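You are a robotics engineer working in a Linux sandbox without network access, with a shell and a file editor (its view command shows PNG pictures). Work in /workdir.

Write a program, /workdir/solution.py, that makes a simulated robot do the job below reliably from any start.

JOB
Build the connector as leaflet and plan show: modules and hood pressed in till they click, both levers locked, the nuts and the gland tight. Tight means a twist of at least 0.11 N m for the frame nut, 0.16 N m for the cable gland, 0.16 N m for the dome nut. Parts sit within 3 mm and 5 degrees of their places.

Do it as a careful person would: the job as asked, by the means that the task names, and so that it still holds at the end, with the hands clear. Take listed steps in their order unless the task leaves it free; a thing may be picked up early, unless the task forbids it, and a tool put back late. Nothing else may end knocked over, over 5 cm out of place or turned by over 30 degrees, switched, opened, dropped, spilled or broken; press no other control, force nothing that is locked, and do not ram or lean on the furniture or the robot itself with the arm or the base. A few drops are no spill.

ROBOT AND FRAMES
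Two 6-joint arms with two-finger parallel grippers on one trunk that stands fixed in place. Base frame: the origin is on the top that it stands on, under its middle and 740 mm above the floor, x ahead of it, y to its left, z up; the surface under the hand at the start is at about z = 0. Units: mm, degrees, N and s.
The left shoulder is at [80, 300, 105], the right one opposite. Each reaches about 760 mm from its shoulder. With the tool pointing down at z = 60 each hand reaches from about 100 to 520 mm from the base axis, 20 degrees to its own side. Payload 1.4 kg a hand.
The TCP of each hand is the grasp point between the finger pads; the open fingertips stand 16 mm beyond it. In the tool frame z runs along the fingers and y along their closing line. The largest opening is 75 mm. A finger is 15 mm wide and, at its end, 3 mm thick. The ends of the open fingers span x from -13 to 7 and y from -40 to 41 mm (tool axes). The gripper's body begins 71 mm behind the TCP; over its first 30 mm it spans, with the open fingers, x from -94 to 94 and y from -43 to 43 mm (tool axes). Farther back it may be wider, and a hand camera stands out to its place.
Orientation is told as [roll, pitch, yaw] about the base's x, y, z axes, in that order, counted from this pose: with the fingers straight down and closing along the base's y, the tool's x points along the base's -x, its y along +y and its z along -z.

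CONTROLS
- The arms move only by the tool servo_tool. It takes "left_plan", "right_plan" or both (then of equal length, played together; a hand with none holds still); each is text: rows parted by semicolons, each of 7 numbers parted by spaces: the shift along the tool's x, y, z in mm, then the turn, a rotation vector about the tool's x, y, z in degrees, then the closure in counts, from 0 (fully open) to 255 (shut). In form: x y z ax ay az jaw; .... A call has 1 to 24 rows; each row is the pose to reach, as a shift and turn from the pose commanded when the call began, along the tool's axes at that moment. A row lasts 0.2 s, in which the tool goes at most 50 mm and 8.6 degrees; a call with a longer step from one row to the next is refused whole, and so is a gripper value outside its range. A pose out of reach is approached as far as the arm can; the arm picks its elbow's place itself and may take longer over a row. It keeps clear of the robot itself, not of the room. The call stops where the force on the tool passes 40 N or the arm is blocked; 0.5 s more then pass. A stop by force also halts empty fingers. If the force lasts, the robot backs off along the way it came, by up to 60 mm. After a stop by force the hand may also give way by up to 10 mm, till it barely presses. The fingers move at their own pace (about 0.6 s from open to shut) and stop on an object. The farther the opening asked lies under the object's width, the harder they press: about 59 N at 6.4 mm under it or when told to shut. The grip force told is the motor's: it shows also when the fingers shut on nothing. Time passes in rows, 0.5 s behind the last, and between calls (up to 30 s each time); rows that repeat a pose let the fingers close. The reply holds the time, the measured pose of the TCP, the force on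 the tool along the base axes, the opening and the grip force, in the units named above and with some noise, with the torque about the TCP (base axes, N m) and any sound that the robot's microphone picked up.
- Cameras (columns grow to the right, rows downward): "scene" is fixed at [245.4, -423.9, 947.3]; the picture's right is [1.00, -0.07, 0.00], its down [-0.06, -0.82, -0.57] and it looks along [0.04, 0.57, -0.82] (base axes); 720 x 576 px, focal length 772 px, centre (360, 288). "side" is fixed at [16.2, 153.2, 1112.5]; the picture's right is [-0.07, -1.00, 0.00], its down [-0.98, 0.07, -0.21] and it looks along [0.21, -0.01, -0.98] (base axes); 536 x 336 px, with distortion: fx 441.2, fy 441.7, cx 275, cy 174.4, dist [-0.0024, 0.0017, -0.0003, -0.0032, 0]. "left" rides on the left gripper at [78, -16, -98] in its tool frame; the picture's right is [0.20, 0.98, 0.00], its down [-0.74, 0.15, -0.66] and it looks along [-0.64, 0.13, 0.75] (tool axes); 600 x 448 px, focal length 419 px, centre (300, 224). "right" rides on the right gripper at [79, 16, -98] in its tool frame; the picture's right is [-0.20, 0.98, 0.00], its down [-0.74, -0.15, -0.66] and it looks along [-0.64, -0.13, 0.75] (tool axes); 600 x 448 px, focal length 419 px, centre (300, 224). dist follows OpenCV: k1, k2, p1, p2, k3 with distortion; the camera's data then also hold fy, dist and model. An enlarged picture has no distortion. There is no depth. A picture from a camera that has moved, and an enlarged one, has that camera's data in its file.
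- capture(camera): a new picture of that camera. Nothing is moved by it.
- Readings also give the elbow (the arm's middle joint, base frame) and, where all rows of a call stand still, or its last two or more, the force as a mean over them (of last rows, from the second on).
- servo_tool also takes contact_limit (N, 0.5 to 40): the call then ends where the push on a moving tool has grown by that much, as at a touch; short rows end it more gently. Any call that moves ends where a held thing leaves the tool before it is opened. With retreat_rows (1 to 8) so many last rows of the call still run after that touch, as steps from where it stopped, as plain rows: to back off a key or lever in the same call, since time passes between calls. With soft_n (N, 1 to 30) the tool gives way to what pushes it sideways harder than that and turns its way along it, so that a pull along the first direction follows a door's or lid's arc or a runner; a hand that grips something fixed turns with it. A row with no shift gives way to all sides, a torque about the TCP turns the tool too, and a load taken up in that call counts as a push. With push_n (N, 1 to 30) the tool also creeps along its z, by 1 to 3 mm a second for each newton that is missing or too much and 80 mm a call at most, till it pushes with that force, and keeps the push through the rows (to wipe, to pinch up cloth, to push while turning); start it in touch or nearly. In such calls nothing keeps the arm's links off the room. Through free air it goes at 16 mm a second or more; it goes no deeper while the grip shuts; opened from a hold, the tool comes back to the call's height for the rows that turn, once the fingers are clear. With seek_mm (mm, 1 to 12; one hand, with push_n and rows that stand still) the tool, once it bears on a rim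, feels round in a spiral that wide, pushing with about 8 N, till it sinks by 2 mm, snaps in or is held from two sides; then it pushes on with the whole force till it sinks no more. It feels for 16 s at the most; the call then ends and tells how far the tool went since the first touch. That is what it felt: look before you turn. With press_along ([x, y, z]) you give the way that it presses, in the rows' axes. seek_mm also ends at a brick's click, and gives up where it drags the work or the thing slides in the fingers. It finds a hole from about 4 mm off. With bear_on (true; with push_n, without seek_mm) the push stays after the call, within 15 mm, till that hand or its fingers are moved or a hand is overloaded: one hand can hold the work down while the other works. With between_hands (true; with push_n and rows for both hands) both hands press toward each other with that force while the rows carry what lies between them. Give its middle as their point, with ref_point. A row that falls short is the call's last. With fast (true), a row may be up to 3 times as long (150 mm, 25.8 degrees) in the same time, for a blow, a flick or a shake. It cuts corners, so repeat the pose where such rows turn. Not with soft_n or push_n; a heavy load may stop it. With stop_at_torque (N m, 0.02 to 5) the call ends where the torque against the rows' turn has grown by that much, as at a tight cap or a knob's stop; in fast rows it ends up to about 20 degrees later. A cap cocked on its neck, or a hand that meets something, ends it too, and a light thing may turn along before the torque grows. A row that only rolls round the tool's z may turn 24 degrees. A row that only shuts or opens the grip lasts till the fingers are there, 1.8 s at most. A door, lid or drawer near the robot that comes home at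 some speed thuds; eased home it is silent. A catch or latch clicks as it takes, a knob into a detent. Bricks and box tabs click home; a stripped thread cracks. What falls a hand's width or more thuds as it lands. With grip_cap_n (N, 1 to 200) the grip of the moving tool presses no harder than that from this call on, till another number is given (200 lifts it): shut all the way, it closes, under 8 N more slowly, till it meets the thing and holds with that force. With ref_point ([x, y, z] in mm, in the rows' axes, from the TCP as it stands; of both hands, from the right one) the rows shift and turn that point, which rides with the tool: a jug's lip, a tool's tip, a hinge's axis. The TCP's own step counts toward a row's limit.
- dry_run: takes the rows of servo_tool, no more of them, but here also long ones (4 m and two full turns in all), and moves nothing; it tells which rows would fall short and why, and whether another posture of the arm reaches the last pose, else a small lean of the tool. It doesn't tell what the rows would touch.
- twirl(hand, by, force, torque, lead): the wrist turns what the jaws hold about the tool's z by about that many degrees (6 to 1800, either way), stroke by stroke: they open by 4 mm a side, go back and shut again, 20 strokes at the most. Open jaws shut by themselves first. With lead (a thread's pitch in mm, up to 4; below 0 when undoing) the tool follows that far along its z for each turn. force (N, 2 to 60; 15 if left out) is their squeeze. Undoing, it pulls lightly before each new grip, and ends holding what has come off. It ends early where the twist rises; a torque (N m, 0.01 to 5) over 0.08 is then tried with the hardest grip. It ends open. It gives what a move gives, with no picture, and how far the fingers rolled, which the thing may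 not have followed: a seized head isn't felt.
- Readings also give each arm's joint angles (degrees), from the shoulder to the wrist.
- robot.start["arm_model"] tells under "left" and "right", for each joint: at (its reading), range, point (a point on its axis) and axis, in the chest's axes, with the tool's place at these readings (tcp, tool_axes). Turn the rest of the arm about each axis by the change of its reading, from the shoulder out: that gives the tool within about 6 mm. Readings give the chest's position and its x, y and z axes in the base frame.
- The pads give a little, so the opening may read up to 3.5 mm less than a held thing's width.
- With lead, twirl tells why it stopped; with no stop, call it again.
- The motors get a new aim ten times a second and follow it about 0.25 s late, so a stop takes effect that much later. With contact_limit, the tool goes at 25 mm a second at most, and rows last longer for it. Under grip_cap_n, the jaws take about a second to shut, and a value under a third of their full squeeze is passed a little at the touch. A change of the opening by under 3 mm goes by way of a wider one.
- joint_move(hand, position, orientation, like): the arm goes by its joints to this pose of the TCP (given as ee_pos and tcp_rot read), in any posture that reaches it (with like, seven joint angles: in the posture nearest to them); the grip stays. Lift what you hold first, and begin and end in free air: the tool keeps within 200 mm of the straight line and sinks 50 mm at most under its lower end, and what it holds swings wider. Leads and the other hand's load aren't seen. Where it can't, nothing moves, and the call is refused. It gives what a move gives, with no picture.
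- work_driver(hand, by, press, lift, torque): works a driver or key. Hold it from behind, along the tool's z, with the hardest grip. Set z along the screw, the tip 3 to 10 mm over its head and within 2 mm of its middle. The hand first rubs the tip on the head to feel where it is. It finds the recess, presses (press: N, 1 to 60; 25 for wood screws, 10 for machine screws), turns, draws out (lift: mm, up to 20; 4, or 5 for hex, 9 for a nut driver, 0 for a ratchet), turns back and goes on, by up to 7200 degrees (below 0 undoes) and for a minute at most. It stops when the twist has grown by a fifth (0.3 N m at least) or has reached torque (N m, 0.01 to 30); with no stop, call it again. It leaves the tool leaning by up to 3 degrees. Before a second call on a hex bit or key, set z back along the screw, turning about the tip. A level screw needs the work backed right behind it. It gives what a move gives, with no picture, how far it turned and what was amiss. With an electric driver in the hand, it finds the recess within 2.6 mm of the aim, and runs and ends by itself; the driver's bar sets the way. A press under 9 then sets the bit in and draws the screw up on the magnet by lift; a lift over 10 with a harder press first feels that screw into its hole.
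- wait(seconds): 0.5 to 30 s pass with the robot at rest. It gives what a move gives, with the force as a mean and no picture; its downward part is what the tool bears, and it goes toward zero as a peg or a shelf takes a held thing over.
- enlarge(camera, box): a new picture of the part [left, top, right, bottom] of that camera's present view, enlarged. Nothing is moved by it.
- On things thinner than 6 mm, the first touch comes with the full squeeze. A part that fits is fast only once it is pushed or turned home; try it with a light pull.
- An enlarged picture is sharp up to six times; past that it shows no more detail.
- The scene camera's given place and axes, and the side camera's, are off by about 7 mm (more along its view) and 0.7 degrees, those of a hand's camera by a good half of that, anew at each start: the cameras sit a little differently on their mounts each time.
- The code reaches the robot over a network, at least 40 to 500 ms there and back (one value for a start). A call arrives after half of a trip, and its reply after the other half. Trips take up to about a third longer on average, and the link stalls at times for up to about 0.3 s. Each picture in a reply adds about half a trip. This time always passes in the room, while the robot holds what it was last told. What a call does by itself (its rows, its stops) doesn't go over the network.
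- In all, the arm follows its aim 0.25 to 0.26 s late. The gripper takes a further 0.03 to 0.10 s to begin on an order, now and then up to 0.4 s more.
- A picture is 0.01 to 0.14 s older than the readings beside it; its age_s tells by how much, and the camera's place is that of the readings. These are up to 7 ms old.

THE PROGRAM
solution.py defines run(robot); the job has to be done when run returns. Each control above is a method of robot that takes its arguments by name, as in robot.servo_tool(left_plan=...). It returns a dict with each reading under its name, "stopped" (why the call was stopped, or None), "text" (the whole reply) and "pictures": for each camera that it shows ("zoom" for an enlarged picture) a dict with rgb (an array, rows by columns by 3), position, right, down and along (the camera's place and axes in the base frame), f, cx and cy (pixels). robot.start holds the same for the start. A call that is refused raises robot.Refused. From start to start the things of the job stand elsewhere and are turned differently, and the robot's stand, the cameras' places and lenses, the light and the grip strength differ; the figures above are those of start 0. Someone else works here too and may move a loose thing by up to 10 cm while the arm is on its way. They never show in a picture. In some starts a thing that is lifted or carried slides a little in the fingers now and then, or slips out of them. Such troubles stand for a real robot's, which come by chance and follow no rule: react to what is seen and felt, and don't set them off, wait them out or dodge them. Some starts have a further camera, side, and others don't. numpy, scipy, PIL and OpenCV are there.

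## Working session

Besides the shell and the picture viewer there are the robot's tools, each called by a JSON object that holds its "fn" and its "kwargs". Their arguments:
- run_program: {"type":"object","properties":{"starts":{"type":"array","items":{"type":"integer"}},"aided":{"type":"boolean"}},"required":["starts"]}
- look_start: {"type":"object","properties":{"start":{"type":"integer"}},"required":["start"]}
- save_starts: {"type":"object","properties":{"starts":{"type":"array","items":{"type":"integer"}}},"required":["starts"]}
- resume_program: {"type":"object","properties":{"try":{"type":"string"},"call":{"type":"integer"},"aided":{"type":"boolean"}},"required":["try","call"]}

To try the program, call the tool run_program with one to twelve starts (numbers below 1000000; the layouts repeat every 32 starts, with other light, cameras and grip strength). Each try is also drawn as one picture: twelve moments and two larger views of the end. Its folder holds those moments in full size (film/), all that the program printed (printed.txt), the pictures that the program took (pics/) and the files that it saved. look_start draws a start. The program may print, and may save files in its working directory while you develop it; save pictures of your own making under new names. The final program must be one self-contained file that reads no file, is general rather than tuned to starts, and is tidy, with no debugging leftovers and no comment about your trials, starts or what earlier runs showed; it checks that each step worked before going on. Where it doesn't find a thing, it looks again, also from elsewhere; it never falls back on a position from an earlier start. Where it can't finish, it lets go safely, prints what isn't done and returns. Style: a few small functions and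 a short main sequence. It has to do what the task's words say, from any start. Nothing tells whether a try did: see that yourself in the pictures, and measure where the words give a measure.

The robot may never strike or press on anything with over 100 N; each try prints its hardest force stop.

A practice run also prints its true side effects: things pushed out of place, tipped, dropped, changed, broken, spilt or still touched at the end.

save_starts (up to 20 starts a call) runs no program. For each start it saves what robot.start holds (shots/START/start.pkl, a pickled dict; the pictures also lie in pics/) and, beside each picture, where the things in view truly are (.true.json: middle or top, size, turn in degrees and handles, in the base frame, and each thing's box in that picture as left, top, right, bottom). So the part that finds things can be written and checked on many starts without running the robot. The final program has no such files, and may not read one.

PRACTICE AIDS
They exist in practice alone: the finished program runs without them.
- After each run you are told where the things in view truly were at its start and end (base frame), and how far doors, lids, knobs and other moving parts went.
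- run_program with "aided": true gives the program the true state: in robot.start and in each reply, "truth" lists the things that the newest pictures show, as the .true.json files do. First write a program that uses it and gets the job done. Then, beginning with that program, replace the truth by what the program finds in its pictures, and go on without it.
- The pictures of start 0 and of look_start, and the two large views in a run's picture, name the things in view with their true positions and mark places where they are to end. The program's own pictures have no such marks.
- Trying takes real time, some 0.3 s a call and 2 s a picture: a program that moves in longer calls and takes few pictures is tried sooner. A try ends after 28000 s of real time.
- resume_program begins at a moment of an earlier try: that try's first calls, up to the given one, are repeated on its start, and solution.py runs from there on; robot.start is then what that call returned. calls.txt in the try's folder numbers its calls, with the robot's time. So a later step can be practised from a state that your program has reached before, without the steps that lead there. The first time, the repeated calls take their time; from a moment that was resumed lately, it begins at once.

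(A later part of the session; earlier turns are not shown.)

```bash
cd /workdir && ls && wc -l src/*.py && cat src/a_geometry.py src/b_view.py
```

```text
build.py
dev
kin0.py
pics
runs
shots
solution.py
src
src_041
src_old
start0
summ.py
summ2.py
truth_all.pkl
  167 src/a_geometry.py
  142 src/b_view.py
  134 src/c_shapes.py
  213 src/d_arm.py
  267 src/e_bench.py
  285 src/f_survey.py
  214 src/g_handle.py
  372 src/h_build.py
 1794 total
"""Build the modular connector with two arms and their hand cameras.

Every part is found by fitting its edges in the pictures. The same fits, on the fixed base, correct
the arms' readings. Poses are 4 x 4 matrices in the robot's frame; units are mm, degrees and N.
"""
import math
from collections import namedtuple
from functools import cached_property, lru_cache
from itertools import product

import cv2
import numpy as np
from numpy.linalg import inv, norm
from scipy.spatial import ConvexHull
from scipy.spatial.distance import cdist


class Trouble(Exception):
    """A step did not work."""


# ---------------------------------------------------------------- geometry

def pose(x=0, y=0, z=0, rx=0, ry=0, rz=0):
    """A shift and a rotation vector as a matrix."""
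    angle = math.hypot(rx, ry, rz) or 1e-12
    a, b, c = float(rx) / angle, float(ry) / angle, float(rz) / angle
    s, k = math.sin(math.radians(angle)), 1 - math.cos(math.radians(angle))
    return np.array([(1 - k * (b * b + c * c), k * a * b - s * c, k * a * c + s * b, x),
                     (k * a * b + s * c, 1 - k * (a * a + c * c), k * b * c - s * a, y),
                     (k * a * c - s * b, k * b * c + s * a, 1 - k * (a * a + b * b), z), (0, 0, 0, 1.0)])


def gap(A, B):
    """The shift and rotation vector that lead from A to B, in A's axes."""
    D = inv(A) @ B
    axis = np.array([D[2, 1] - D[1, 2], D[0, 2] - D[2, 0], D[1, 0] - D[0, 1]]) / 2
    sine = math.hypot(*axis) or 1e-12
    angle = math.atan2(sine, D.trace() / 2 - 1)
    turn = cv2.Rodrigues(D[:3, :3])[0].ravel() if angle > 3 else axis * angle / sine
    return np.concatenate([D[:3, 3], np.degrees(turn)])


def apply(T, points):
    return np.asarray(points, float) @ T[:3, :3].T + T[:3, 3]


def unit(v):
    return v / norm(v, axis=-1, keepdims=True)


def about(point, turn):
    """The motion that turns by a rotation vector about a point."""
    return pose(*point, *turn) @ pose(*-np.asarray(point, float))


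def carry(T):
    """The matrix that takes a small shift and turn from T's axes to the outer ones."""
    A = np.zeros((6, 6))
    A[:3, :3] = A[3:, 3:] = T[:3, :3]
    x, y, z = np.radians(T[:3, 3])
    A[:3, 3:] = np.array([(0, -z, y), (z, 0, -x), (-y, x, 0)]) @ T[:3, :3]
    return A


def heading(T):
    return np.degrees(np.arctan2(T[1, 0], T[0, 0]))


def upright(T, z=0):
    """The pose on a level surface that is nearest to T."""
    return pose(T[0, 3], T[1, 3], z, rz=heading(T))


def ranked(entries):
    """The entries by their first item, the highest first."""
    return sorted(entries, key=lambda entry: -entry[0])


def rect(x, y, z, at=(0, 0)):
    return np.array([[at[0] + i * x / 2, at[1] + j * y / 2, z] for i, j in ((1, 1), (-1, 1), (-1, -1), (1, -1))])


def ring(d, z, at=(0, 0), n=24):
    a = np.arange(n) * 2 * np.pi / n
    return np.c_[at[0] + d / 2 * np.cos(a), at[1] + d / 2 * np.sin(a), np.full(n, z)]


def box(x, y, z0, z1, at=(0, 0)):
    return np.r_[rect(x, y, z0, at), rect(x, y, z1, at)]


def rod(d, z0, z1, at=(0, 0), n=24):
    return np.r_[ring(d, z0, at, n), ring(d, z1, at, n)]


class Shape:
    """Convex solids and flat marks, with points along their edges; plain solids have no such points."""

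    def __init__(self, solids=(), marks=(), plain=(), step=2.0):
        self.solids = [np.asarray(points, float) for points in (*solids, *plain)]
        hulls = [ConvexHull(points) for points in self.solids]
        self.planes = [np.unique(hull.equations.round(5), axis=0) for hull in hulls]
        lines = []
        for hull in hulls[:len(solids)]:
            for i, neighbours in enumerate(hull.neighbors):
                for j in neighbours[neighbours > i]:
                    n1, n2 = hull.equations[[i, j], :3]
                    if n1 @ n2 < 0.9999:
                        ends = hull.points[np.intersect1d(hull.simplices[i], hull.simplices[j])]
                        lines.append((*ends, n1, n2, n1 @ n2 < 0.85))
        for points in marks:
            n = unit(np.cross(points[1] - points[0], points[2] - points[1]))
            lines += [(a, b, n, n, True) for a, b in zip(points, np.roll(points, -1, 0))]
        rows = [np.zeros((0, 13))]
        for a, b, n1, n2, sharp in lines:
            count = max(1, round(norm(b - a) / step))
            along = (np.arange(count)[:, None] + 0.5) / count
            rows.append(np.c_[a + (b - a) * along, np.tile(np.r_[unit(b - a), n1, n2, sharp], (count, 1))])
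        self.edges = np.vstack(rows)  # point, direction, both faces' normals, sharp or not

    def plus(self, other, T):
        """This shape with another one set at T."""
        both, edges = Shape(), other.edges.copy()
        edges[:, :12] = (edges[:, :12].reshape(-1, 3) @ T[:3, :3].T).reshape(-1, 12)
        edges[:, :3] += T[:3, 3]
        both.solids = self.solids + [apply(T, points) for points in other.solids]
        both.planes = self.planes + [planes @ inv(T) for planes in other.planes]
        both.edges = np.vstack([self.edges, edges])
        return both

    @cached_property
    def bounds(self):
        """A ball around each solid: middles and radii."""
        middles = np.reshape([points.mean(0) for points in self.solids], (-1, 3))
        return middles, np.array([cdist([m], points).max() for m, points in zip(middles, self.solids)])

    def distance(self, points, most=120):
        """How far the points lie outside the shape, at least; no more than most is told."""
        middles, radii = self.bounds
        near = [self.planes[k] for k in np.flatnonzero(cdist(middles, points).min(1) - radii < most)]
        planes = np.vstack([(0, 0, 0, most), *near])
        starts = np.cumsum([0, 1] + [len(faces) for faces in near])[:-1]
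        return np.maximum.reduceat(planes[:, :3] @ points.T + planes[:, 3:], starts).min(0)

    def hides(self, eye, points):
        hidden, (middles, radii) = np.zeros(len(points), bool), self.bounds
        ahead = (middles - eye) @ unit(points - eye).T
        passes = ((middles - eye) ** 2).sum(1)[:, None] - ahead ** 2 < radii[:, None] ** 2
        for k in np.flatnonzero(passes.any(1)):
            planes, rays = self.planes[k], np.flatnonzero(passes[k])
            a = planes[:, :3] @ points[rays].T + planes[:, 3:] + 0.05
            b = (planes[:, :3] @ eye + planes[:, 3] + 0.05)[:, None]
            t = a / (a - b + 1e-12)
            enter = np.where(a > 0, np.where(b > 0, 9, t), 0).max(0)
            hidden[rays] |= enter < np.where((b > 0) & (a <= 0), t, 1).min(0)
        return hidden

    def outline(self, eye):
        """The edge points that show from the eye."""
        edges = self.edges
        sight = unit(eye - edges[:, :3])
        f1, f2 = (sight * edges[:, 6:9]).sum(1), (sight * edges[:, 9:12]).sum(1)
        edges = edges[np.where(edges[:, 12] > 0, np.maximum(f1, f2) > 0.12, f1 * f2 < 0)]
        return edges[~self.hides(eye, edges[:, :3])]


# ---------------------------------------------------------------- pictures

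class View:
    """A hand camera's picture, with the camera's pose and the shapes that hide parts of it."""

    def __init__(self, picture, camera):
        self.rgb, self.f, self.camera = picture['rgb'], picture['f'], camera
        self.centre = np.array([picture['cx'], picture['cy']]) - 0.5
        self.size = np.array(self.rgb.shape[1::-1])
        self.tone = cv2.GaussianBlur(np.sqrt(self.rgb.astype(np.float32) * 255), (0, 0), 0.8)
        self.free = np.ones(self.rgb.shape[:2], bool)
        self.hiders = Shape()

    @property
    def eye(self):
        return self.camera[:3, 3]

    def shrunk(self, by):
        """The same view with fewer pixels."""
        cx, cy = (self.centre + 0.5) / by
        small = cv2.resize(self.rgb, None, fx=1 / by, fy=1 / by, interpolation=cv2.INTER_AREA)
        view = View({'rgb': small, 'f': self.f / by, 'cx': cx, 'cy': cy}, self.camera)
        view.free, view.hiders = cv2.resize(np.uint8(self.free), view.size) > 0, self.hiders
        return view

    def pixels(self, points):
        p = (points - self.eye) @ self.camera[:3, :3]
        return p[..., :2] / np.maximum(p[..., 2:], 1) * self.f + self.centre

    def ground(self, pixel, z=0):
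        """Where a pixel's ray reaches the height z."""
        ray = self.camera[:3, :3] @ (*(pixel - self.centre), self.f)
        return self.eye + ray * (z - self.eye[2]) / min(ray[2], -10)

    def cover(self, shape, T=np.eye(4), grow=0):
        """The pixels that a shape covers."""
        mask, seen = np.zeros(self.free.shape, np.uint8), inv(self.camera) @ T
        for solid in shape.solids:
            p = apply(seen, solid)
            ahead, behind = p[p[:, 2] > 30], p[p[:, 2] <= 30, None]
            if len(ahead):
                cuts = ahead + (behind - ahead) * (30 - ahead[:, 2:]) / (behind - ahead)[..., 2:]
                p = np.vstack([ahead, *cuts])
                corners = (p[:, :2] / p[:, 2:] * self.f + self.centre).clip(-9000, 9000)
                cv2.fillConvexPoly(mask, cv2.convexHull(corners.round().astype(np.int32)), 1)
        return cv2.dilate(mask, np.ones((2 * grow + 1,) * 2, np.uint8)) > 0

    def edges(self, shape, T):
        """The shape's edge points that no solid hides."""
        edges = shape.outline(apply(inv(T), self.eye))
        return edges[~self.hiders.hides(self.eye, apply(T, edges[:, :3]))]

    def samples(self, edges, T):
        """Those of the edge points that are in the picture: as they are, as pixels, and the normals there."""
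        points = apply(T, edges[:, :3])
        at = self.pixels(points)
        along = self.pixels(points + 0.1 * edges[:, 3:6] @ T[:3, :3].T) - at
        ok = (at > 3).all(1) & (at < self.size - 4).all(1)
        ok &= norm(along, axis=1) * norm(points - self.eye, axis=1) / self.f > 0.02
        ok[ok] = self.free[at[ok, 1].astype(int), at[ok, 0].astype(int)]
        return edges[ok, :3], at[ok], unit(along[ok])[:, ::-1] * [1, -1]

    def match(self, at, normals, reach):
        """How far along each normal the picture's nearest clear edge lies, and how sure that is."""
        steps = np.arange(-reach - 2, reach + 3)
        line = at[:, None] + steps[None, :, None] * normals[:, None]
        aside = (normals[:, ::-1] * [1, -1])[:, None]
        tones = sum(cv2.remap(self.tone, np.float32(line + side * aside), None, cv2.INTER_LINEAR,
                              borderMode=cv2.BORDER_REPLICATE) for side in (-1.2, 0, 1.2))
        slope = np.sqrt((tones[:, 2:] - tones[:, :-2]) ** 2 @ np.ones(3)) / 6
        a, b, c = slope[:, :-2], slope[:, 1:-1], slope[:, 2:]
        merit = ((b >= a) & (b > c)) * b / (b + 8) * np.exp(-0.7 * (steps[2:-2] / reach) ** 2)
        best = np.arange(len(at)), merit.argmax(1)
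        a, b, c = a[best], b[best], c[best]
        offset = best[1] - reach + np.clip(0.5 * (a - c) / np.minimum(a - 2 * b + c, -1e-6), -0.5, 0.5)
        return offset, np.where(merit[best] > 0, b * b / (b * b + 25), 0)

    @cached_property
    def slopes(self):
        """The products of the picture's slopes: xx, xy and yy."""
        gx, gy = (cv2.Sobel(self.tone, -1, i, 1 - i, scale=1 / 8) for i in (1, 0))
        return [square @ np.ones(3, np.float32) for square in (gx * gx, gx * gy, gy * gy)]

    @cached_property
    def edge_maps(self):
        """How strong an edge there is near each pixel, for twelve directions."""
        xx, xy, yy = self.slopes
        power, spread = (xx + yy) / (xx + yy + 30) * self.free, cv2.magnitude(xx - yy, 2 * xy) + 1e-6
        cosine, sine, maps = (xx - yy) / spread, 2 * xy / spread, []
        for k in range(12):
            facing = cv2.addWeighted(cosine, math.cos(k * math.pi / 6) / 2, sine, math.sin(k * math.pi / 6) / 2, 0.5)
            maps.append(cv2.GaussianBlur(cv2.dilate(power * cv2.pow(facing, 8), np.ones((3, 3))), (0, 0), 1.2))
        return np.array(maps)

    def slide(self, shape, T, reach):
        """Shift the shape over the table, by reach at most, to where its edges fit best; give score and pose."""
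        points, _, normals = self.samples(self.edges(shape, T), T)
        if len(points) < 10:
            return 0, T
        keep = np.linspace(0, len(points) - 1, min(len(points), 100)).astype(int)
        bins = np.int32(np.round(np.arctan2(normals[keep, 1], normals[keep, 0]) * 12 / np.pi)) % 12
        steps = np.linspace(-reach, reach, int(0.7 * reach * self.f / norm(T[:3, 3] - self.eye)) | 3)
        shifts = np.stack(np.meshgrid(steps, steps, 0), -1).reshape(-1, 3)
        x, y, z = np.float32(shifts @ self.camera[:3, :3]).T[..., None] + np.float32(
            apply(inv(self.camera) @ T, points[keep])).T[:, None]
        u, v = (np.int32(w / z * np.float32(self.f) + np.float32(c + 0.5)).clip(0, n - 1)
                for w, c, n in zip((x, y), self.centre, self.size.tolist()))
        scores = self.edge_maps.take((bins * self.size[1] + v) * self.size[0] + u).mean(1)
        return scores.max(), pose(*shifts[scores.argmax()]) @ T

    def fit(self, shape, T, prior, reaches=(8, 6, 4, 3, 2, 2), home=None):
        """Fit the shape's edges, held to home (else T) by the information matrix prior.

        Gives the pose, the share of the edges that were found and the picture's information on the pose.
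        """
        home = T if home is None else home
        for turn, reach in enumerate(reaches):
            if turn % 3 == 0:
                edges = self.edges(shape, T)
            points, at, normals = self.samples(edges, T)
            if len(points) < 10:
                return T, 0, np.zeros((6, 6))
            offset, sure = self.match(at, normals, reach)
            seen = inv(self.camera) @ T
            p = apply(seen, points)
            shift = np.column_stack([normals, -(normals * p[:, :2]).sum(1) / p[:, 2]]) * self.f / p[:, 2:] @ seen[:3, :3]
            J, x, pull = np.hstack([shift, np.radians(np.cross(points, shift))]), np.zeros(6), prior @ gap(home, T)
            for _ in range(4):
                weight = sure / (1 + ((offset - J @ x) / (0.3 * reach)) ** 2) ** 2 / (0.7 * reach) ** 2
                info = J.T * weight @ J
                x = np.linalg.solve(info + prior, J.T * weight @ offset - pull)
            T = T @ pose(*x)
        return T, (sure * np.exp(-((offset - J @ x) / 1.2) ** 2)).sum() / (len(offset) + 5), info


def leeway(sigmas, T=np.eye(4)):
    """The information matrix for a pose T whose shifts and turns, in the outer axes, have these spreads."""
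    turn = np.zeros((6, 6))
    turn[:3, :3] = turn[3:, 3:] = T[:3, :3]
    return turn.T / np.square(sigmas) @ turn
```

```bash
cd /workdir && cat src/c_shapes.py src/d_arm.py
```

```text
# ---------------------------------------------------------------- the things, each in its own frame

def lever_shape():
    """The open lever at the base's left end, in the base's frame: two cheeks with hooks, and the bar."""
    plate = ((39.3, 42), (46, 35.5), (97.7, 32), (101, 42), (84.5, 62.5), (70, 65.7), (43.5, 48))
    hook = ((70, 65.7), (59.7, 74.3), (63.5, 77), (84.5, 62.5))
    bar = ((103.5, 27.5), (110, 36.5), (96, 46.5), (89.5, 37.5))
    cheeks = [[(i * x, y, z) for x in (28, 30) for y, z in outline] for i in SIDES for outline in (plate, hook)]
    return Shape([*cheeks, [(29 * i, y, z) for i in SIDES for y, z in bar]])


def lever_pose(side, raised):
    return pose(rz=90 - 90 * side) @ about((0, 45, 42), (raised, 0, 0))


def base_shape(left=0, right=0):
    """The base with its levers raised by so much."""
    return BASE.plus(LEVER, lever_pose(1, left)).plus(LEVER, lever_pose(-1, right))


def module_shape(diameters, contacts):
    rings = [ring(d, 35.8, at, 8 if d < 5 else 14) for d in diameters for at in contacts]
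    return Shape([box(14.1, 30.6, 0, 35.8)], rings, step=1.5)


def board_shape(width, run, height, depth):
    """A leaning board, from the middle of its front foot."""
    face = np.array([(0, width / 2, 0), (0, -width / 2, 0), (run, -width / 2, height), (run, width / 2, height)])
    return Shape(marks=[face], plain=[np.r_[face, rect(1, width, 0, (depth, 0))]], step=6)


SIDES = (1, -1)
SLOTS = 17 * (np.arange(6) - 2.5)
STUD = 63.6
PLATE, HOLDER_SIZE = (108.7, 239.3, 8), (200, 60, 17.5)
BASE = Shape([box(108.7, 239.3, 0, 8), box(41.7, 147.9, 58, 65.5),
              *[rod(9.8, 8, 8.8, (i * 44, j * 108.9), 16) for i, j in product(SIDES, SIDES)],
              *[rod(4, 65.5, 81.5, (0, j * STUD), 12) for j in SIDES]],
             [rect(13.7, 59.7, 8, (-43, 0)), rect(38, 107, 65.5), rect(48.5, 154.2, 58)],
             [box(48.5, 154.2, 8, 58)], step=3)
LEVER = lever_shape()
HOUSING = Shape(plain=[box(61, 170, 8, 78), box(61, 220, 27, 62), box(15, 62, 7, 8, (-43, 0))])  # the base but its plate
FEET = Shape(plain=[box(76, 205, 0, 3, (60, 300 * side)) for side in SIDES])
HOLDER = Shape([box(200, 60, 0, 17.5)], [rect(16.9, 33, 17.5, (32 * k, 0)) for k in np.arange(6) - 2.5], step=3)
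LEAFLET, PLAN = board_shape(420, 135, 265, 193), board_shape(270, 90, 179, 143)
FRAME = Shape([box(36.7, 102.2, 0, 22), *[box(19.6, 21.1, 11, 13.5, (0, j * 61.65)) for j in SIDES]],
              [*[rect(32.4, 16, 22, (0, y)) for y in SLOTS], *[ring(7, 13.5, (0, j * STUD), 12) for j in SIDES]])
NUT = Shape([rod(14, 0.4, 12.1), rod(16.4, 12.1, 25.1)],
            [ring(7.85, 26.1, n=16), ring(14.3, 26.1), ring(7.85, 0, n=16)[::-1]], step=1.5)
POWER = module_shape((6, 7.85), [(0, 8.7 * j) for j in (-1, 0, 1)])
AIR = module_shape((7.6, 9.3), [(0, 6.54 * j) for j in SIDES])
SIGNAL = module_shape((2.3, 4.1), [(3.62 * i, 4.36 * (j - 2.5)) for i in SIDES for j in range(6)])
HOOD = Shape([box(50.2, 154, 0, 59.5), rod(39.2, 59.5, 64.5),
              *[apply(pose(0, j * 45, 13.4, ry=90 * i), rod(5.3, 25.1, 30.5, n=12)) for i, j in product(SIDES, SIDES)]],
             [ring(24.7, 64.5)], step=3)
GLAND = Shape([rod(23, 0, 7.4), apply(pose(rz=30), rod(36.5, 7.4, 18.7, n=6)), rod(27.05, 18.7, 30)],
              [ring(25.2, 31.1), ring(21.1, 31.1), ring(19.15, 30), ring(19.15, 0)[::-1]])
BUNG = Shape([rod(17.9, 0.6, 20.4), rod(13.05, 20.4, 39)], step=1.5)
DOME = Shape([rod(35.9, 0.6, 15), np.r_[ring(33.3, 19), ring(24.2, 22.1)]],
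             [ring(15.2, 22.1), ring(27, 0)[::-1]], [rod(33.1, 15, 19)])
TABLE = Shape(plain=[box(3000, 3000, -200, 0)])
MAST = Shape(plain=[rod(108, 0, 68, n=12), rod(80, 68, 120, n=12), np.r_[ring(60, 120, n=8), ring(60, 650, (-150, 0), 8)]])
WALLS = Shape(plain=[box(100, 3000, 0, 1200, (500, 0)), box(3000, 100, 0, 1200, (0, -720))])  # in the base's frame


class Kind:
    """A sort of part. It looks the same after a turn by period about its axis.

    Each grip is a width and a pose, along whose y the pads close; the first is the best. At the height clear
    above its seat the part touches nothing yet, and at the height release the fingers let it go.
    """

    def __init__(self, name, shape, colour, period, grips, clear, release):
        self.name, self.shape, self.colour, self.period, self.grips = name, shape, colour, period, grips
        self.clear, self.release = clear, release
        self.spins = np.array([pose(rz=a) for a in range(0, 360, 180 if period == 180 else 30)])
        self.corners = np.vstack(shape.solids)
        self.middle = np.array([0, 0, self.corners[:, 2].max() / 2])
        self.radius = norm(self.corners - self.middle, axis=1).max()
        self.rests = [self.laid(turn) for turn in (pose(), pose(ry=90), pose(rx=180), pose(rz=90) @ pose(rx=90))]
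        self.rests = self.rests[:4 if period == 180 else 3]
        self.twins = [about(self.middle, (180, 0, 0))]  # poses that are easily mistaken for the true one
        if name == 'frame':
            self.twins = [pose(y=y) for y in (-34, -17, 17, 34)]
        self.slants = [self.laid(turn) for turn in (pose(ry=20), pose(rx=20), pose(ry=45), pose(ry=68))]

    def laid(self, turn):
        """The part turned so, on the level z = 0, with its middle over the origin."""
        x, y, _ = apply(turn, self.middle)
        return pose(-x, -y, -apply(turn, self.corners)[:, 2].min()) @ turn


MODULE_GRIPS = [(30.6, pose(z=26)), (14, pose(z=26, rz=90)), (30.6, pose(z=14)),
                *[(35.8, pose(3, 0, 18, rx=90 * side)) for side in SIDES]]
KINDS = {kind.name: kind for kind in (
    Kind('hood', HOOD, 'grey', 180, [(50.2, pose(0, y, 36, rz=90)) for y in (0, 20, -20)], 41, 1),
    Kind('frame', FRAME, 'grey', 180, [(36.7, pose(0, y, 16, rz=90)) for y in (0, 25, -25)], 19, 3.5),
    Kind('bung', BUNG, 'red', 1, [(12.8, pose(z=33)), (17.9, pose(z=12))], 25, 3),
    Kind('frame nut', NUT, 'brass', 1, [(16, pose(z=17))], 16, 5),
    Kind('air module', AIR, 'blue', 180, MODULE_GRIPS, 39, 11),
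    Kind('signal module', SIGNAL, 'beige', 180, MODULE_GRIPS, 39, 11),
    Kind('power module', POWER, 'black', 180, MODULE_GRIPS, 39, 11),
    Kind('dome nut', DOME, 'black', 1, [(36, pose(z=13))], 33, 4),
    Kind('gland', GLAND, 'silver', 60, [(27, pose(z=29)), (34, pose(z=13))], 12, 3.8))}

# A finger's sections, from the tip back: z, least x, inner y and outer y (from the pad's face).
FINGER = np.array([(14.5, -5.9, 0, 2.8), (-12.4, -29.2, 0.8, 7.6), (-45, -58.9, 3, 21.2), (-66, -94, 3, 37)])


def finger_section(z, side, opening, count=2):
    back, inner, outer = (np.interp(-z, -FINGER[:, 0], FINGER[:, k]) for k in (1, 2, 3))
    return [(x, side * (opening / 2 + y), z) for x in np.linspace(back, 6.3, count) for y in (inner, outer)]


@lru_cache(64)
def finger_shape(opening):
    """Both fingers and the body behind them, in the tool's frame; only the outline of their front parts is used for fits."""
    pieces = [finger_section(a, side, opening) + finger_section(b, side, opening)
              for a, b in zip(FINGER[:, 0], FINGER[1:, 0]) for side in SIDES]
    shape = Shape(pieces[:4], plain=[*pieces[4:], box(106, 100, -95, -66, (-41, 0))], step=1.5)
    shape.edges = shape.edges[(np.abs(shape.edges[:, 5]) > 0.1) | (shape.edges[:, 2] > 10)] * np.r_[np.ones(12), 0]
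    return shape


@lru_cache(64)
def hand_balls(opening, side):
    """Balls (x, y, z, radius) that fill the fingers, the gripper's body and the camera, in the tool's frame."""
    fingers = [(*p, 0) for z in (16, 10, 3, -4, -12, -21, -32, -45, -55, -66) for i in SIDES
               for p in finger_section(z, i, opening, 3 + int((16 - z) / 10))]
    body = [(x, y, -84, 14) for x in range(-82, 9, 18) for y in (-31, -10, 10, 31)]
    camera = [(x, -16 * side, -104, 25 if x > 70 else 14) for x in (5, 30, 55, 80)]
    return np.array(fingers + body + camera + [(-44, 0, z, 38) for z in (-115, -145)], float)


# ---------------------------------------------------------------- the arms

DOWN = np.diag([-1.0, 1, -1, 1])  # the tool with its fingers straight down
LIMITS = np.array([(-148, 173), (-88, 118), (20, 175), (-88, 88), (25, 155), (-118, 118)], float)
FOREARM = np.hypot(245, 60)
ERRORS = np.array([5, 5, 5, 1, 1, 1] + [2.5] * 6)  # spreads of the errors in an arm's foot and joints
STIFFNESS = np.array([80, 80, 80, 10, 10, 10]) * 1000  # of the joints, in N mm for a radian
SAG = np.array([0.8, 1.8, 1.8, 1.2, 1.2, 1.2])  # the most by which free joints lag behind their command


def link_frames(side, q):
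    """Each joint's frame and the tool's, as the motors tell them."""
    frames = [pose(60, 300 * side, 64.1, rz=-side * q[0])]
    for step in (pose(20, 0, 40.9, ry=q[1]), pose(z=264, ry=q[2] - 90), pose(245, 0, 60, ry=q[3] - 90),
                 pose(z=-74, rx=side * (q[4] - 90)), pose(z=-35.3, rz=side * q[5]), pose(-44, 0, -131) @ DOWN):
        frames.append(frames[-1] @ step)
    return frames


def joint_angles(side, T):
    """The joint angles at which the motors tell the pose T; not a number where it is out of reach."""
    wrist = apply(T, (-44, 0, -166.3)) - (60, 300 * side, 105)
    azimuth = np.degrees(np.arctan2(wrist[1], wrist[0]))
    M = pose(rz=-azimuth) @ T @ DOWN
    pitch, lean, roll = np.arctan2(M[0, 2], M[2, 2]), -np.arcsin(M[1, 2].clip(-1, 1)), np.arctan2(M[1, 0], M[1, 1])
    r, z = np.hypot(*wrist[:2]) - 20 + 74 * np.sin(pitch), wrist[2] + 74 * np.cos(pitch)
    d = np.hypot(r, z)
    if not 20 < d < 264 + FOREARM:
        return np.full(6, np.nan)
    shoulder = np.arctan2(r, z) - np.arccos((264 ** 2 + d * d - FOREARM ** 2) / (528 * d))
    elbow = np.pi - np.arccos((264 ** 2 + FOREARM ** 2 - d * d) / (528 * FOREARM)) + np.arctan2(60, 245)
    return np.r_[-side * azimuth, np.degrees(
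        [shoulder, elbow, pitch + np.pi - shoulder - elbow, np.pi / 2 + side * lean, side * roll])]


def spare(q):
    """How far the joints stay from their limits; below zero where they cannot get there."""
    return -99 if np.isnan(q[0]) else min((q - LIMITS[:, 0]).min(), (LIMITS[:, 1] - q).min())


def camera_pose(picture):
    T = np.eye(4)
    u, _, v = np.linalg.svd(np.array([picture[key] for key in ('right', 'down', 'along')]).T)
    T[:3] = np.c_[u @ v, picture['position']]
    return T


class Arm:
    """One arm, driven in true poses: its readings are corrected by the errors that calibration finds."""

    def __init__(self, robot, name):
        self.robot, self.name, self.side = robot, name, 1 if name == 'left' else -1
        self.errors = 0 * ERRORS
        self.jaw = 0
        self.load = None  # the part in the fingers
        self.table = None  # the table's colour in this arm's camera, once the arm is calibrated
        self.sounds = ''
        self.read(robot.start)
        self.aim = self.q  # the joint positions last commanded
        self.lens = robot.start['pictures'][name]
        self.mount = inv(self.told) @ camera_pose(self.lens)  # the camera in the tool's frame

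    def read(self, reply):
        self.reply, self.sounds = reply, self.sounds + (reply.get('heard') or '')
        roll, pitch, yaw = self.reading('tcp_rot')
        self.told = pose(*self.reading('ee_pos'), rz=yaw) @ pose(ry=pitch) @ pose(rx=roll) @ DOWN
        self.q = joint_angles(self.side, self.told)
        self.opening, self.force = self.reading('grip_width'), np.array(self.reading('contact_force'))
        return reply

    def reading(self, name):
        return self.reply[f'{self.name}_{name}']

    def foot(self):
        place = pose(60, 300 * self.side)
        return place @ pose(*self.errors[:6]) @ inv(place)

    def frames(self, q):
        return self.foot() @ link_frames(self.side, q + self.errors[6:])

    def tool(self, q=None):
        return self.frames(self.q if q is None else q)[-1]

    def effects(self, q):
        """How each of the errors shifts and turns the camera, in its own axes."""
        frames = self.frames(q)
        back = inv(frames[-1] @ self.mount)
        axes = ((5, -self.side), (4, 1), (4, 1), (4, 1), (3, self.side), (5, self.side))
        joints = [sign * carry(back @ frame)[:, k] for frame, (k, sign) in zip(frames, axes)]
        return np.column_stack([carry(back @ self.foot() @ pose(60, 300 * self.side)), *joints])

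    def joints(self, T):
        return joint_angles(self.side, inv(self.foot()) @ T) - self.errors[6:]

    def balls(self, q, opening=None):
        """Balls that fill the hand, and others that fill the arm's links."""
        frames = self.frames(q)
        hand = hand_balls(round(self.opening if opening is None else opening), self.side)
        corners = frames[[0, 1, 2, 3, 4], :3, 3]
        links = np.vstack([np.linspace(a, b, n) for a, b, n in zip(corners, corners[1:], (2, 8, 8, 3))])
        return np.c_[apply(frames[-1], hand[:, :3]), hand[:, 3]], np.c_[links, np.full(len(links), 45)]

    def anchor(self):
        """Command the pose that the tool is at, which ends any push."""
        self.aim, now = self.q, self.reading
        self.read(self.robot.joint_move(hand=self.name, position=now('ee_pos'), orientation=now('tcp_rot'),
                                        like=now('joint angles')))

    def drive(self, path, **options):
        """Command the joint positions, one a row; tell whether the last was reached without a stop."""
        for first in range(0, len(path), 24):
            origin, part = link_frames(self.side, self.aim)[-1], path[first:][:24]
            steps = [gap(origin, link_frames(self.side, q)[-1]) for q in part]
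            rows = ';'.join(' '.join(f'{v:.3f}' for v in step) + f' {self.jaw}' for step in steps)
            reply = self.read(self.robot.servo_tool(**{self.name + '_plan': rows}, **options))
            self.aim = part[-1]
            note('drive', len(part), options, self.told[:3, 3], self.force, self.opening, extras(reply))
            if reply['stopped'] or 'push_n' in options or 'soft_n' in options:
                self.anchor()
            if reply['stopped']:
                return False
        return True

    def follow(self, corners, speed=220, **options):
        """Move through the joint positions, starting and ending gently."""
        fine = np.vstack([np.linspace(a, b, 1 + 40 // len(corners) + 1) for a, b in zip([self.aim, *corners], corners)])
        poses = [link_frames(self.side, q)[-1] for q in fine]
        steps = [gap(a, b) for a, b in zip(poses, poses[1:])]
        rows = np.cumsum([0] + [max(norm(step[:3]) / speed * 5, norm(step[3:]) / 8, 1e-6) for step in steps])
        paces = np.ones(int(rows[-1]) + 1)
        if len(paces) > 3:
            paces = np.r_[0.3, 0.7, paces[2:], 0.7, 0.3]
        done = np.cumsum(paces) / paces.sum() * rows[-1]
        return self.drive(np.array([np.interp(done, rows, joint) for joint in fine.T]).T, **options)

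    def trace(self, poses, speed=100, **options):
        """Move the tool through the poses, making up for what it now lags behind its command."""
        path = np.array([self.joints(T) for T in poses])
        if min(map(spare, path)) < min(0, spare(self.q)) - 4:
            raise Trouble(f'the {self.name} arm cannot reach a pose')
        return self.follow(np.clip(path + np.clip(self.aim - self.q, -SAG, SAG), *LIMITS.T), speed, **options)

    def press(self, T, force):
        """Go to T and back, commanding as much beyond it as makes the fingertips push straight down."""
        before, q = self.aim, self.joints(T)
        heights = np.array([apply(self.tool(q + step), (0, 0, 14))[2] for step in np.eye(7, 6)])
        beyond = force * np.degrees(np.degrees(heights[6] - heights[:6]) / STIFFNESS)
        self.follow([np.clip(q + before - self.q + beyond, *LIMITS.T)], 40)
        note('pressed', gap(T, self.tool()), self.force, self.sounds)
        self.follow([before], 80)

    def line(self, T, speed=100, **options):
        start = self.tool()
        step = gap(start, T)
        return self.trace([start @ pose(*step * k / 6) for k in range(1, 7)], speed, **options)

    def settle(self, T, within=0.5, tries=5):
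        """Move to T and take up what the joints' friction leaves."""
        for _ in range(tries):
            miss = gap(self.tool(), T)
            if norm(miss[:3]) < within and norm(miss[3:]) < 2 * within:
                break
            self.line(T)

    def set_jaws(self, opening, **options):
        self.jaw = int(np.clip(round(255 * (1 - opening / 75)), 0, 255))
        self.drive([self.aim], **options)

    def look(self, at=None, radius=0):
        """A picture from the hand's camera; with a point, enlarged to show so much around it."""
        zoom, f, centre = 1, self.lens['f'], np.array([self.lens['cx'], self.lens['cy']])
        if at is not None:
            point = apply(inv(self.tool() @ self.mount), at)
            zoom = np.clip(centre[1] * point[2] / (f * radius), 1, 4)
        if zoom > 1.2:
            half = centre / zoom
            middle = np.clip(point[:2] / point[2] * f + centre, half, 2 * centre - half)
            frame = np.r_[middle - half, middle + half].round().astype(int).tolist()
            picture = self.robot.enlarge(camera=self.name, box=frame)['pictures']['zoom']
        else:
            picture = self.robot.capture(camera=self.name)['pictures'][self.name]
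        view = View(picture, self.tool() @ self.mount)
        view.arm, view.q, view.tool = self, self.q, self.tool()
        view.free = ~view.cover(finger_shape(round(self.opening)), view.tool, 3)
        return view

    def fit_mount(self):
        """Find where the camera truly sits, from the fingers' outline at several openings; tell whether it worked."""
        home, views = inv(self.mount), []
        for opening in (75, 40, 14):
            self.set_jaws(opening)
            picture = self.robot.capture(camera=self.name)['pictures'][self.name]
            views.append((View(picture, np.eye(4)), finger_shape(self.opening)))
        T, shares = fit_fingers(views, home)
        note('mount', self.name, np.array(shares), gap(home, T))
        if min(shares) > 0.55:
            self.mount = inv(T)
        return min(shares) > 0.55


def fit_fingers(views, home):
    """The tool's pose before the camera, near home, and the share of the fingers' edges that fit in each view."""
    prior, shares = leeway([4, 4, 4, 0.3, 0.3, 0.3]), []
    small, fingers = views[0][0].shrunk(2), views[0][1]
    T = max((small.fit(fingers, pose(*shift) @ home, prior, (12, 8, 5, 3, 2), home)
             for shift in product((0, -5, 5), (0, -5, 5), (0, -6, 6))), key=lambda fit: fit[1])[0]
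    for view, fingers in views:
        T, share, info = view.fit(fingers, T, prior)
        prior = prior + 0.05 * info
        shares.append(share)
    return T, shares
```

```bash
cd /workdir && cat src/e_bench.py
```

```text
# ---------------------------------------------------------------- the bench: what stands where, and free ways

RAISED = np.array([0, 5, 75, 87, 90, 0.0])
PARKED = np.array([0, -12, 62, 45, 90, 0.0])
UNSURVEYED = Shape(plain=[box(2000, 2000, 0, 80), np.r_[rect(400, 1400, 0, (340, 0)), rect(300, 1400, 285, (390, 0))]])


class Thing:
    def __init__(self, name, shape, place):
        self.name, self.shape, self.pose = name, shape, place


class Part(Thing):
    """A part of the job; its pose is None while it is not known where it lies."""

    def __init__(self, kind, place=None):
        super().__init__(kind.name, kind.shape, place)
        self.kind = kind
        self.last = None  # where it was before it got lost
        self.in_hand = None  # its pose in the tool's frame while it is held
        self.taken = None  # the tool's pose at which it was picked up
        self.seat = None  # its pose in the base's frame once it is built in


class Bench:
    def __init__(self, robot):
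        self.robot = robot
        self.arms = [Arm(robot, 'left'), Arm(robot, 'right')]
        self.busy = None  # the arm that is at work
        self.table, self.base, self.holder, self.unsurveyed = Thing('table', TABLE, pose()), None, None, None
        self.fixtures = [self.table]  # the things that are not to be moved
        self.parts = []  # the parts of the job, wherever they are
        self.raised = {1: 0, -1: 0}  # how far the left lever and the right one are raised
        self.random = np.random.default_rng(0)

    def other(self, arm):
        return self.arms[arm is self.arms[0]]

    def able(self):
        """The arms that could be calibrated."""
        return [arm for arm in self.arms if arm.table is not None]

    def nearest(self):
        """The arm that stands nearest to the base."""
        return max(self.able(), key=lambda arm: arm.side * self.base.pose[1, 3])

    def heard(self, sound):
        return any(sound in arm.sounds for arm in self.arms)

    def listen(self):
        """Forget the sounds that were heard so far."""
        for arm in self.arms:
            arm.sounds = ''

    def obstacles(self, *but):
        shape = MAST
        for thing in self.fixtures + self.parts:
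            if thing not in but and thing.pose is not None and all(arm.load is not thing for arm in self.arms):
                shape = shape.plus(thing.shape, thing.pose)
        return shape

    def clearance(self, arm, q, obstacles, opening=None, other_q=None):
        """How far the arm stays from the obstacles, the other arm and its own upper arm."""
        hand, links = arm.balls(q, opening)
        balls = np.vstack([hand, links[6:] - (0, 0, 0, 8)])
        others = np.vstack(self.other(arm).balls(self.other(arm).q if other_q is None else other_q))[-51:]
        return min((obstacles.distance(balls[:, :3]) - balls[:, 3]).min(), ball_gap(balls, others) - 10,
                   ball_gap(hand, links[:9]) + 10)

    def way(self, arm, goal, margin=24):
        """Corners of a way by the joints to the goal that keeps the margin, but near its ends; or None."""
        obstacles = self.obstacles()

        def room(q):
            free = self.clearance(arm, q, obstacles)
            if arm.load:
                corners = apply(arm.tool(q) @ arm.load.in_hand, np.vstack(arm.load.shape.solids))
                free = min(free, obstacles.distance(corners).min())
            return free

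        def passable(a, b):
            count = int(np.abs((b - a) / [1.5, 2, 2, 3, 4, 5]).max()) + 2
            for q in self.random.permutation(np.linspace(a, b, count)):
                need = min(margin, *(free - 1 + 0.3 * norm(q - end) for end, free in ends))
                if spare(q) < min(0, spare(arm.q)) or room(q) < need:
                    return False
            return True

        def exits(q):
            """Ways out of a place: straight up where that is free, and on by raising the arm."""
            high = arm.joints(pose(z=50) @ arm.tool(q))
            stem = [q, high] if spare(high) > 0 and passable(q, high) else [q]
            ups = stem[-1] + np.outer((0, 6, 12, 20, 30, 45), (0, -1, -0.3, 0, 0, 0))
            return [[q]] + [[*stem, up] for up in ups if passable(stem[-1], up)]

        ends = [(q, room(q)) for q in (arm.q, goal)]
        if passable(arm.q, goal):
            return [goal]
        outs, ins = exits(arm.q), exits(goal)
        for k in range(120):
            out, back = (ways[min(k, len(ways) - 1) if k < 8 else self.random.integers(len(ways))] for ways in (outs, ins))
            via = [(out[-1] + back[-1] + 2 * RAISED) / 4 + self.random.normal(0, 20, 6)] if k >= 8 else []
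            stops = [out[-1], *via, back[-1]]
            if all(passable(a, b) for a, b in zip(stops, stops[1:])):
                return [*out[1:], *via, *back[::-1]]

    def go(self, arm, goal):
        for _ in range(3):
            margin, corners = 24, self.way(arm, goal)
            while corners is None and margin > 4:
                margin /= 1.9
                corners = self.way(arm, goal, margin)
            if corners is None:
                break
            if not arm.follow(corners, 60 + 7 * margin):
                raise Trouble(f'the {arm.name} arm was stopped on its way')
            if norm(gap(arm.tool(), arm.tool(goal))) < 20:
                return
            arm.anchor()
        raise Trouble(f'no free way for the {arm.name} arm')

    def call_up(self, arm):
        """Get the other arm out of this one's way."""
        self.busy = arm
        if np.abs(self.other(arm).q - PARKED).max() > 5:
            self.go(self.other(arm), PARKED)

    def viewpoints(self, arm, target, distances, slants=(0, 20, 40)):
        """Joint positions, free of obstacles, from which the camera sees the target past the fingers."""
        obstacles, aim = self.obstacles(), pose(rx=-12) @ inv(arm.mount)
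        for distance, slant in product(distances, slants):
            for azimuth, roll in product(range(0, 360, 45 if slant else 360), range(0, 360, 30)):
                eye = pose(*target, rz=azimuth) @ pose(ry=slant) @ pose(z=distance, rz=roll) @ DOWN
                q = arm.joints(eye @ aim)
                if spare(q) > 3 and self.clearance(arm, q, obstacles, other_q=PARKED) > 25:
                    yield q


def ball_gap(a, b):
    return (cdist(a[:, :3], b[:, :3]) - a[:, 3:] - b[:, 3]).min()


# ---------------------------------------------------------------- finding the base and calibrating on it

def blobs(mask, least):
    """The middles of a mask's patches, the largest first."""
    _, _, stats, middles = cv2.connectedComponentsWithStats(mask.astype(np.uint8))
    return [middles[k] for k in 1 + np.argsort(-stats[1:, 4]) if stats[k, 4] >= least]


def best_fit(view, shape, guesses, reach, sigmas, keep=3):
    """Slide each guess, fit the most likely ones and give the best as (pose, share, information)."""
    slid = sorted((view.slide(shape, T, reach) for T in guesses), key=lambda found: -found[0])
    fits = [view.fit(shape, T, leeway(sigmas, T), (8, 6, 4, 3, 3, 2, 2)) for _, T in slid[:keep]]
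    return max(fits, key=lambda fit: fit[1], default=(None, 0, None))


def spot_base(view):
    """The base's pose, if its yellow strip leads to a good fit."""
    r, g, b = np.moveaxis(view.rgb.astype(float), 2, 0)
    for middle in blobs((g > 1.7 * b + 15) & (g > 0.7 * r) & (r > g) & view.free, 80)[:4]:
        guesses = [pose(*view.ground(middle, 8)[:2], rz=yaw) @ pose(43) for yaw in range(-90, 91, 5)]
        T, share, _ = best_fit(view, BASE, guesses, 24, (20, 20, 20, 4, 4, 4), keep=5)
        note('base?', share, T[:3, 3], heading(T))
        if share > 0.5 and abs(T[2, 3]) < 45 and T[2, 2] > 0.97:
            return T


def find_base(bench):
    """Sweep both cameras over the middle of the table; the arms turn inward only, as a wall may be near."""
    for reach, turn, arm in product((5, 18, -8), (0, 25, 50), bench.arms):
        bench.call_up(arm)
        bench.go(arm, np.array([turn, reach, 83 - 0.7 * reach, 87, 58, 90]))
        T = spot_base(arm.look())
        if T is not None:
            return arm, T
    raise Trouble('the base was not found')


def varied(positions, count):
    """So many of the joint positions, as unlike each other as can be."""
    scaled = np.array(positions) / [25, 15, 15, 25, 20, 60]
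    chosen = [0]
    while len(chosen) < min(count, len(positions)):
        chosen.append(cdist(scaled, scaled[chosen]).min(1).argmax())
    return [positions[k] for k in chosen]


def adjust(arms, marks, sightings):
    """Find the arms' errors and the marks' places that agree best with all sightings of the marks."""
    count = len(ERRORS)
    for _ in range(6):
        A = np.diag(1 / np.r_[ERRORS, ERRORS, [30] * 3 * len(marks)] ** 2)
        b = -A @ np.r_[arms[0].errors, arms[1].errors, np.zeros(3 * len(marks))]
        for arm, q, mark, seen, info in sightings:
            camera = arm.tool(q) @ arm.mount
            miss, J = gap(camera, mark.pose @ inv(seen)), np.zeros((6, len(b)))
            J[:, count * arms.index(arm):][:, :count] = arm.effects(q)
            J[:, 2 * count + 3 * marks.index(mark):][:, :3] = -carry(inv(camera) @ mark.pose)[:, [0, 1, 5]]
            weighted = J.T @ info / np.sqrt(1 + miss @ info @ miss / 9)
            A, b = A + weighted @ J, b + weighted @ miss
        step = np.linalg.solve(A, b)
        for arm, change in zip(arms, step[:2 * count].reshape(2, -1)):
            arm.errors = arm.errors + change
        for mark, (x, y, yaw) in zip(marks, step[2 * count:].reshape(-1, 3)):
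            mark.pose = mark.pose @ pose(x, y, rz=yaw)


def sighting(view, mark, guess, reach):
    """Measure a mark from a view: where it lies before the camera, and how that is to be weighed."""
    guesses = [guess @ pose(rz=yaw) for yaw in (-6, -3, 0, 3, 6)]
    T, share, info = best_fit(view, mark.shape, guesses, reach, (reach, reach, reach, 4, 4, 4))
    note('sighting', view.arm.name, mark.name, view.q, share, T is not None and gap(guess, T))
    if share < 0.45:
        return []
    seen = inv(view.camera) @ T
    spread = carry(seen) @ inv(0.05 * info + leeway([30] * 6)) @ carry(seen).T + np.diag([0.5] * 3 + [0.15] * 3) ** 2
    return [(view.arm, view.q, mark, seen, inv(spread))]


def tour(bench, arm, marks):
    """Pictures of the marks from postures of the arm that are as unlike each other as can be."""
    bench.call_up(arm)
    for distances, slants in (((260, 350, 440), (0, 25, 45)), ((400, 500, 600), (45, 55, 65))):
        stands = [q for mark in marks for q in bench.viewpoints(arm, mark.pose[:3, 3], distances, slants)]
        if len(stands) > 30:
            break
    stands = varied([arm.q] + stands, 10)[1:]
    while stands:
        stands.sort(key=lambda q: np.abs(q - arm.q).max())
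        corners = bench.way(arm, stands.pop(0))
        if corners and arm.follow(corners):
            yield arm.look()


def calibrate(bench):
    """Find the base, then look at it and at the holder beside it with each arm; give the pictures taken."""
    for arm in bench.arms:
        for turn in (0, 25, 50):
            bench.go(arm, RAISED + (turn, 0, 0, 0, 0, turn))
            if arm.fit_mount():
                break
        arm.set_jaws(0)
    first, seen = find_base(bench)
    bench.base = Thing('base', base_shape(), upright(seen))
    bench.holder = Thing('holder', HOLDER, bench.base.pose @ pose(-20, -255, rz=90))
    bench.unsurveyed = Thing('unsurveyed', UNSURVEYED, bench.base.pose)
    marks, around = [bench.base, bench.holder], [Thing('walls', WALLS, bench.base.pose), bench.unsurveyed]
    bench.fixtures += marks + around
    views, sightings = [], sighting(first.look(), bench.base, seen, 10)
    for arm in (first, bench.other(first)):
        for view in tour(bench, arm, marks):
            show('cal', view)
            views.append(view)
            reach = 20 if sum(s[0] is arm for s in sightings) > 3 else 55
            for mark in marks:
                if len(view.samples(view.edges(mark.shape, mark.pose), mark.pose)[0]) > 130:
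                    sightings += sighting(view, mark, mark.pose, reach)
            adjust(bench.arms, marks, sightings)
            for thing in around:
                thing.pose = bench.base.pose
        if sum(s[0] is arm for s in sightings) > 4:
            arm.table = table_shade([view for view in views if view.arm is arm])
        note('calibrated', arm.name, sum(s[0] is arm for s in sightings), arm.errors, bench.base.pose[:3, 3])
    for view in views:
        view.camera = view.arm.tool(view.q) @ view.arm.mount
    return [view for view in views if view.arm in bench.able()]
```

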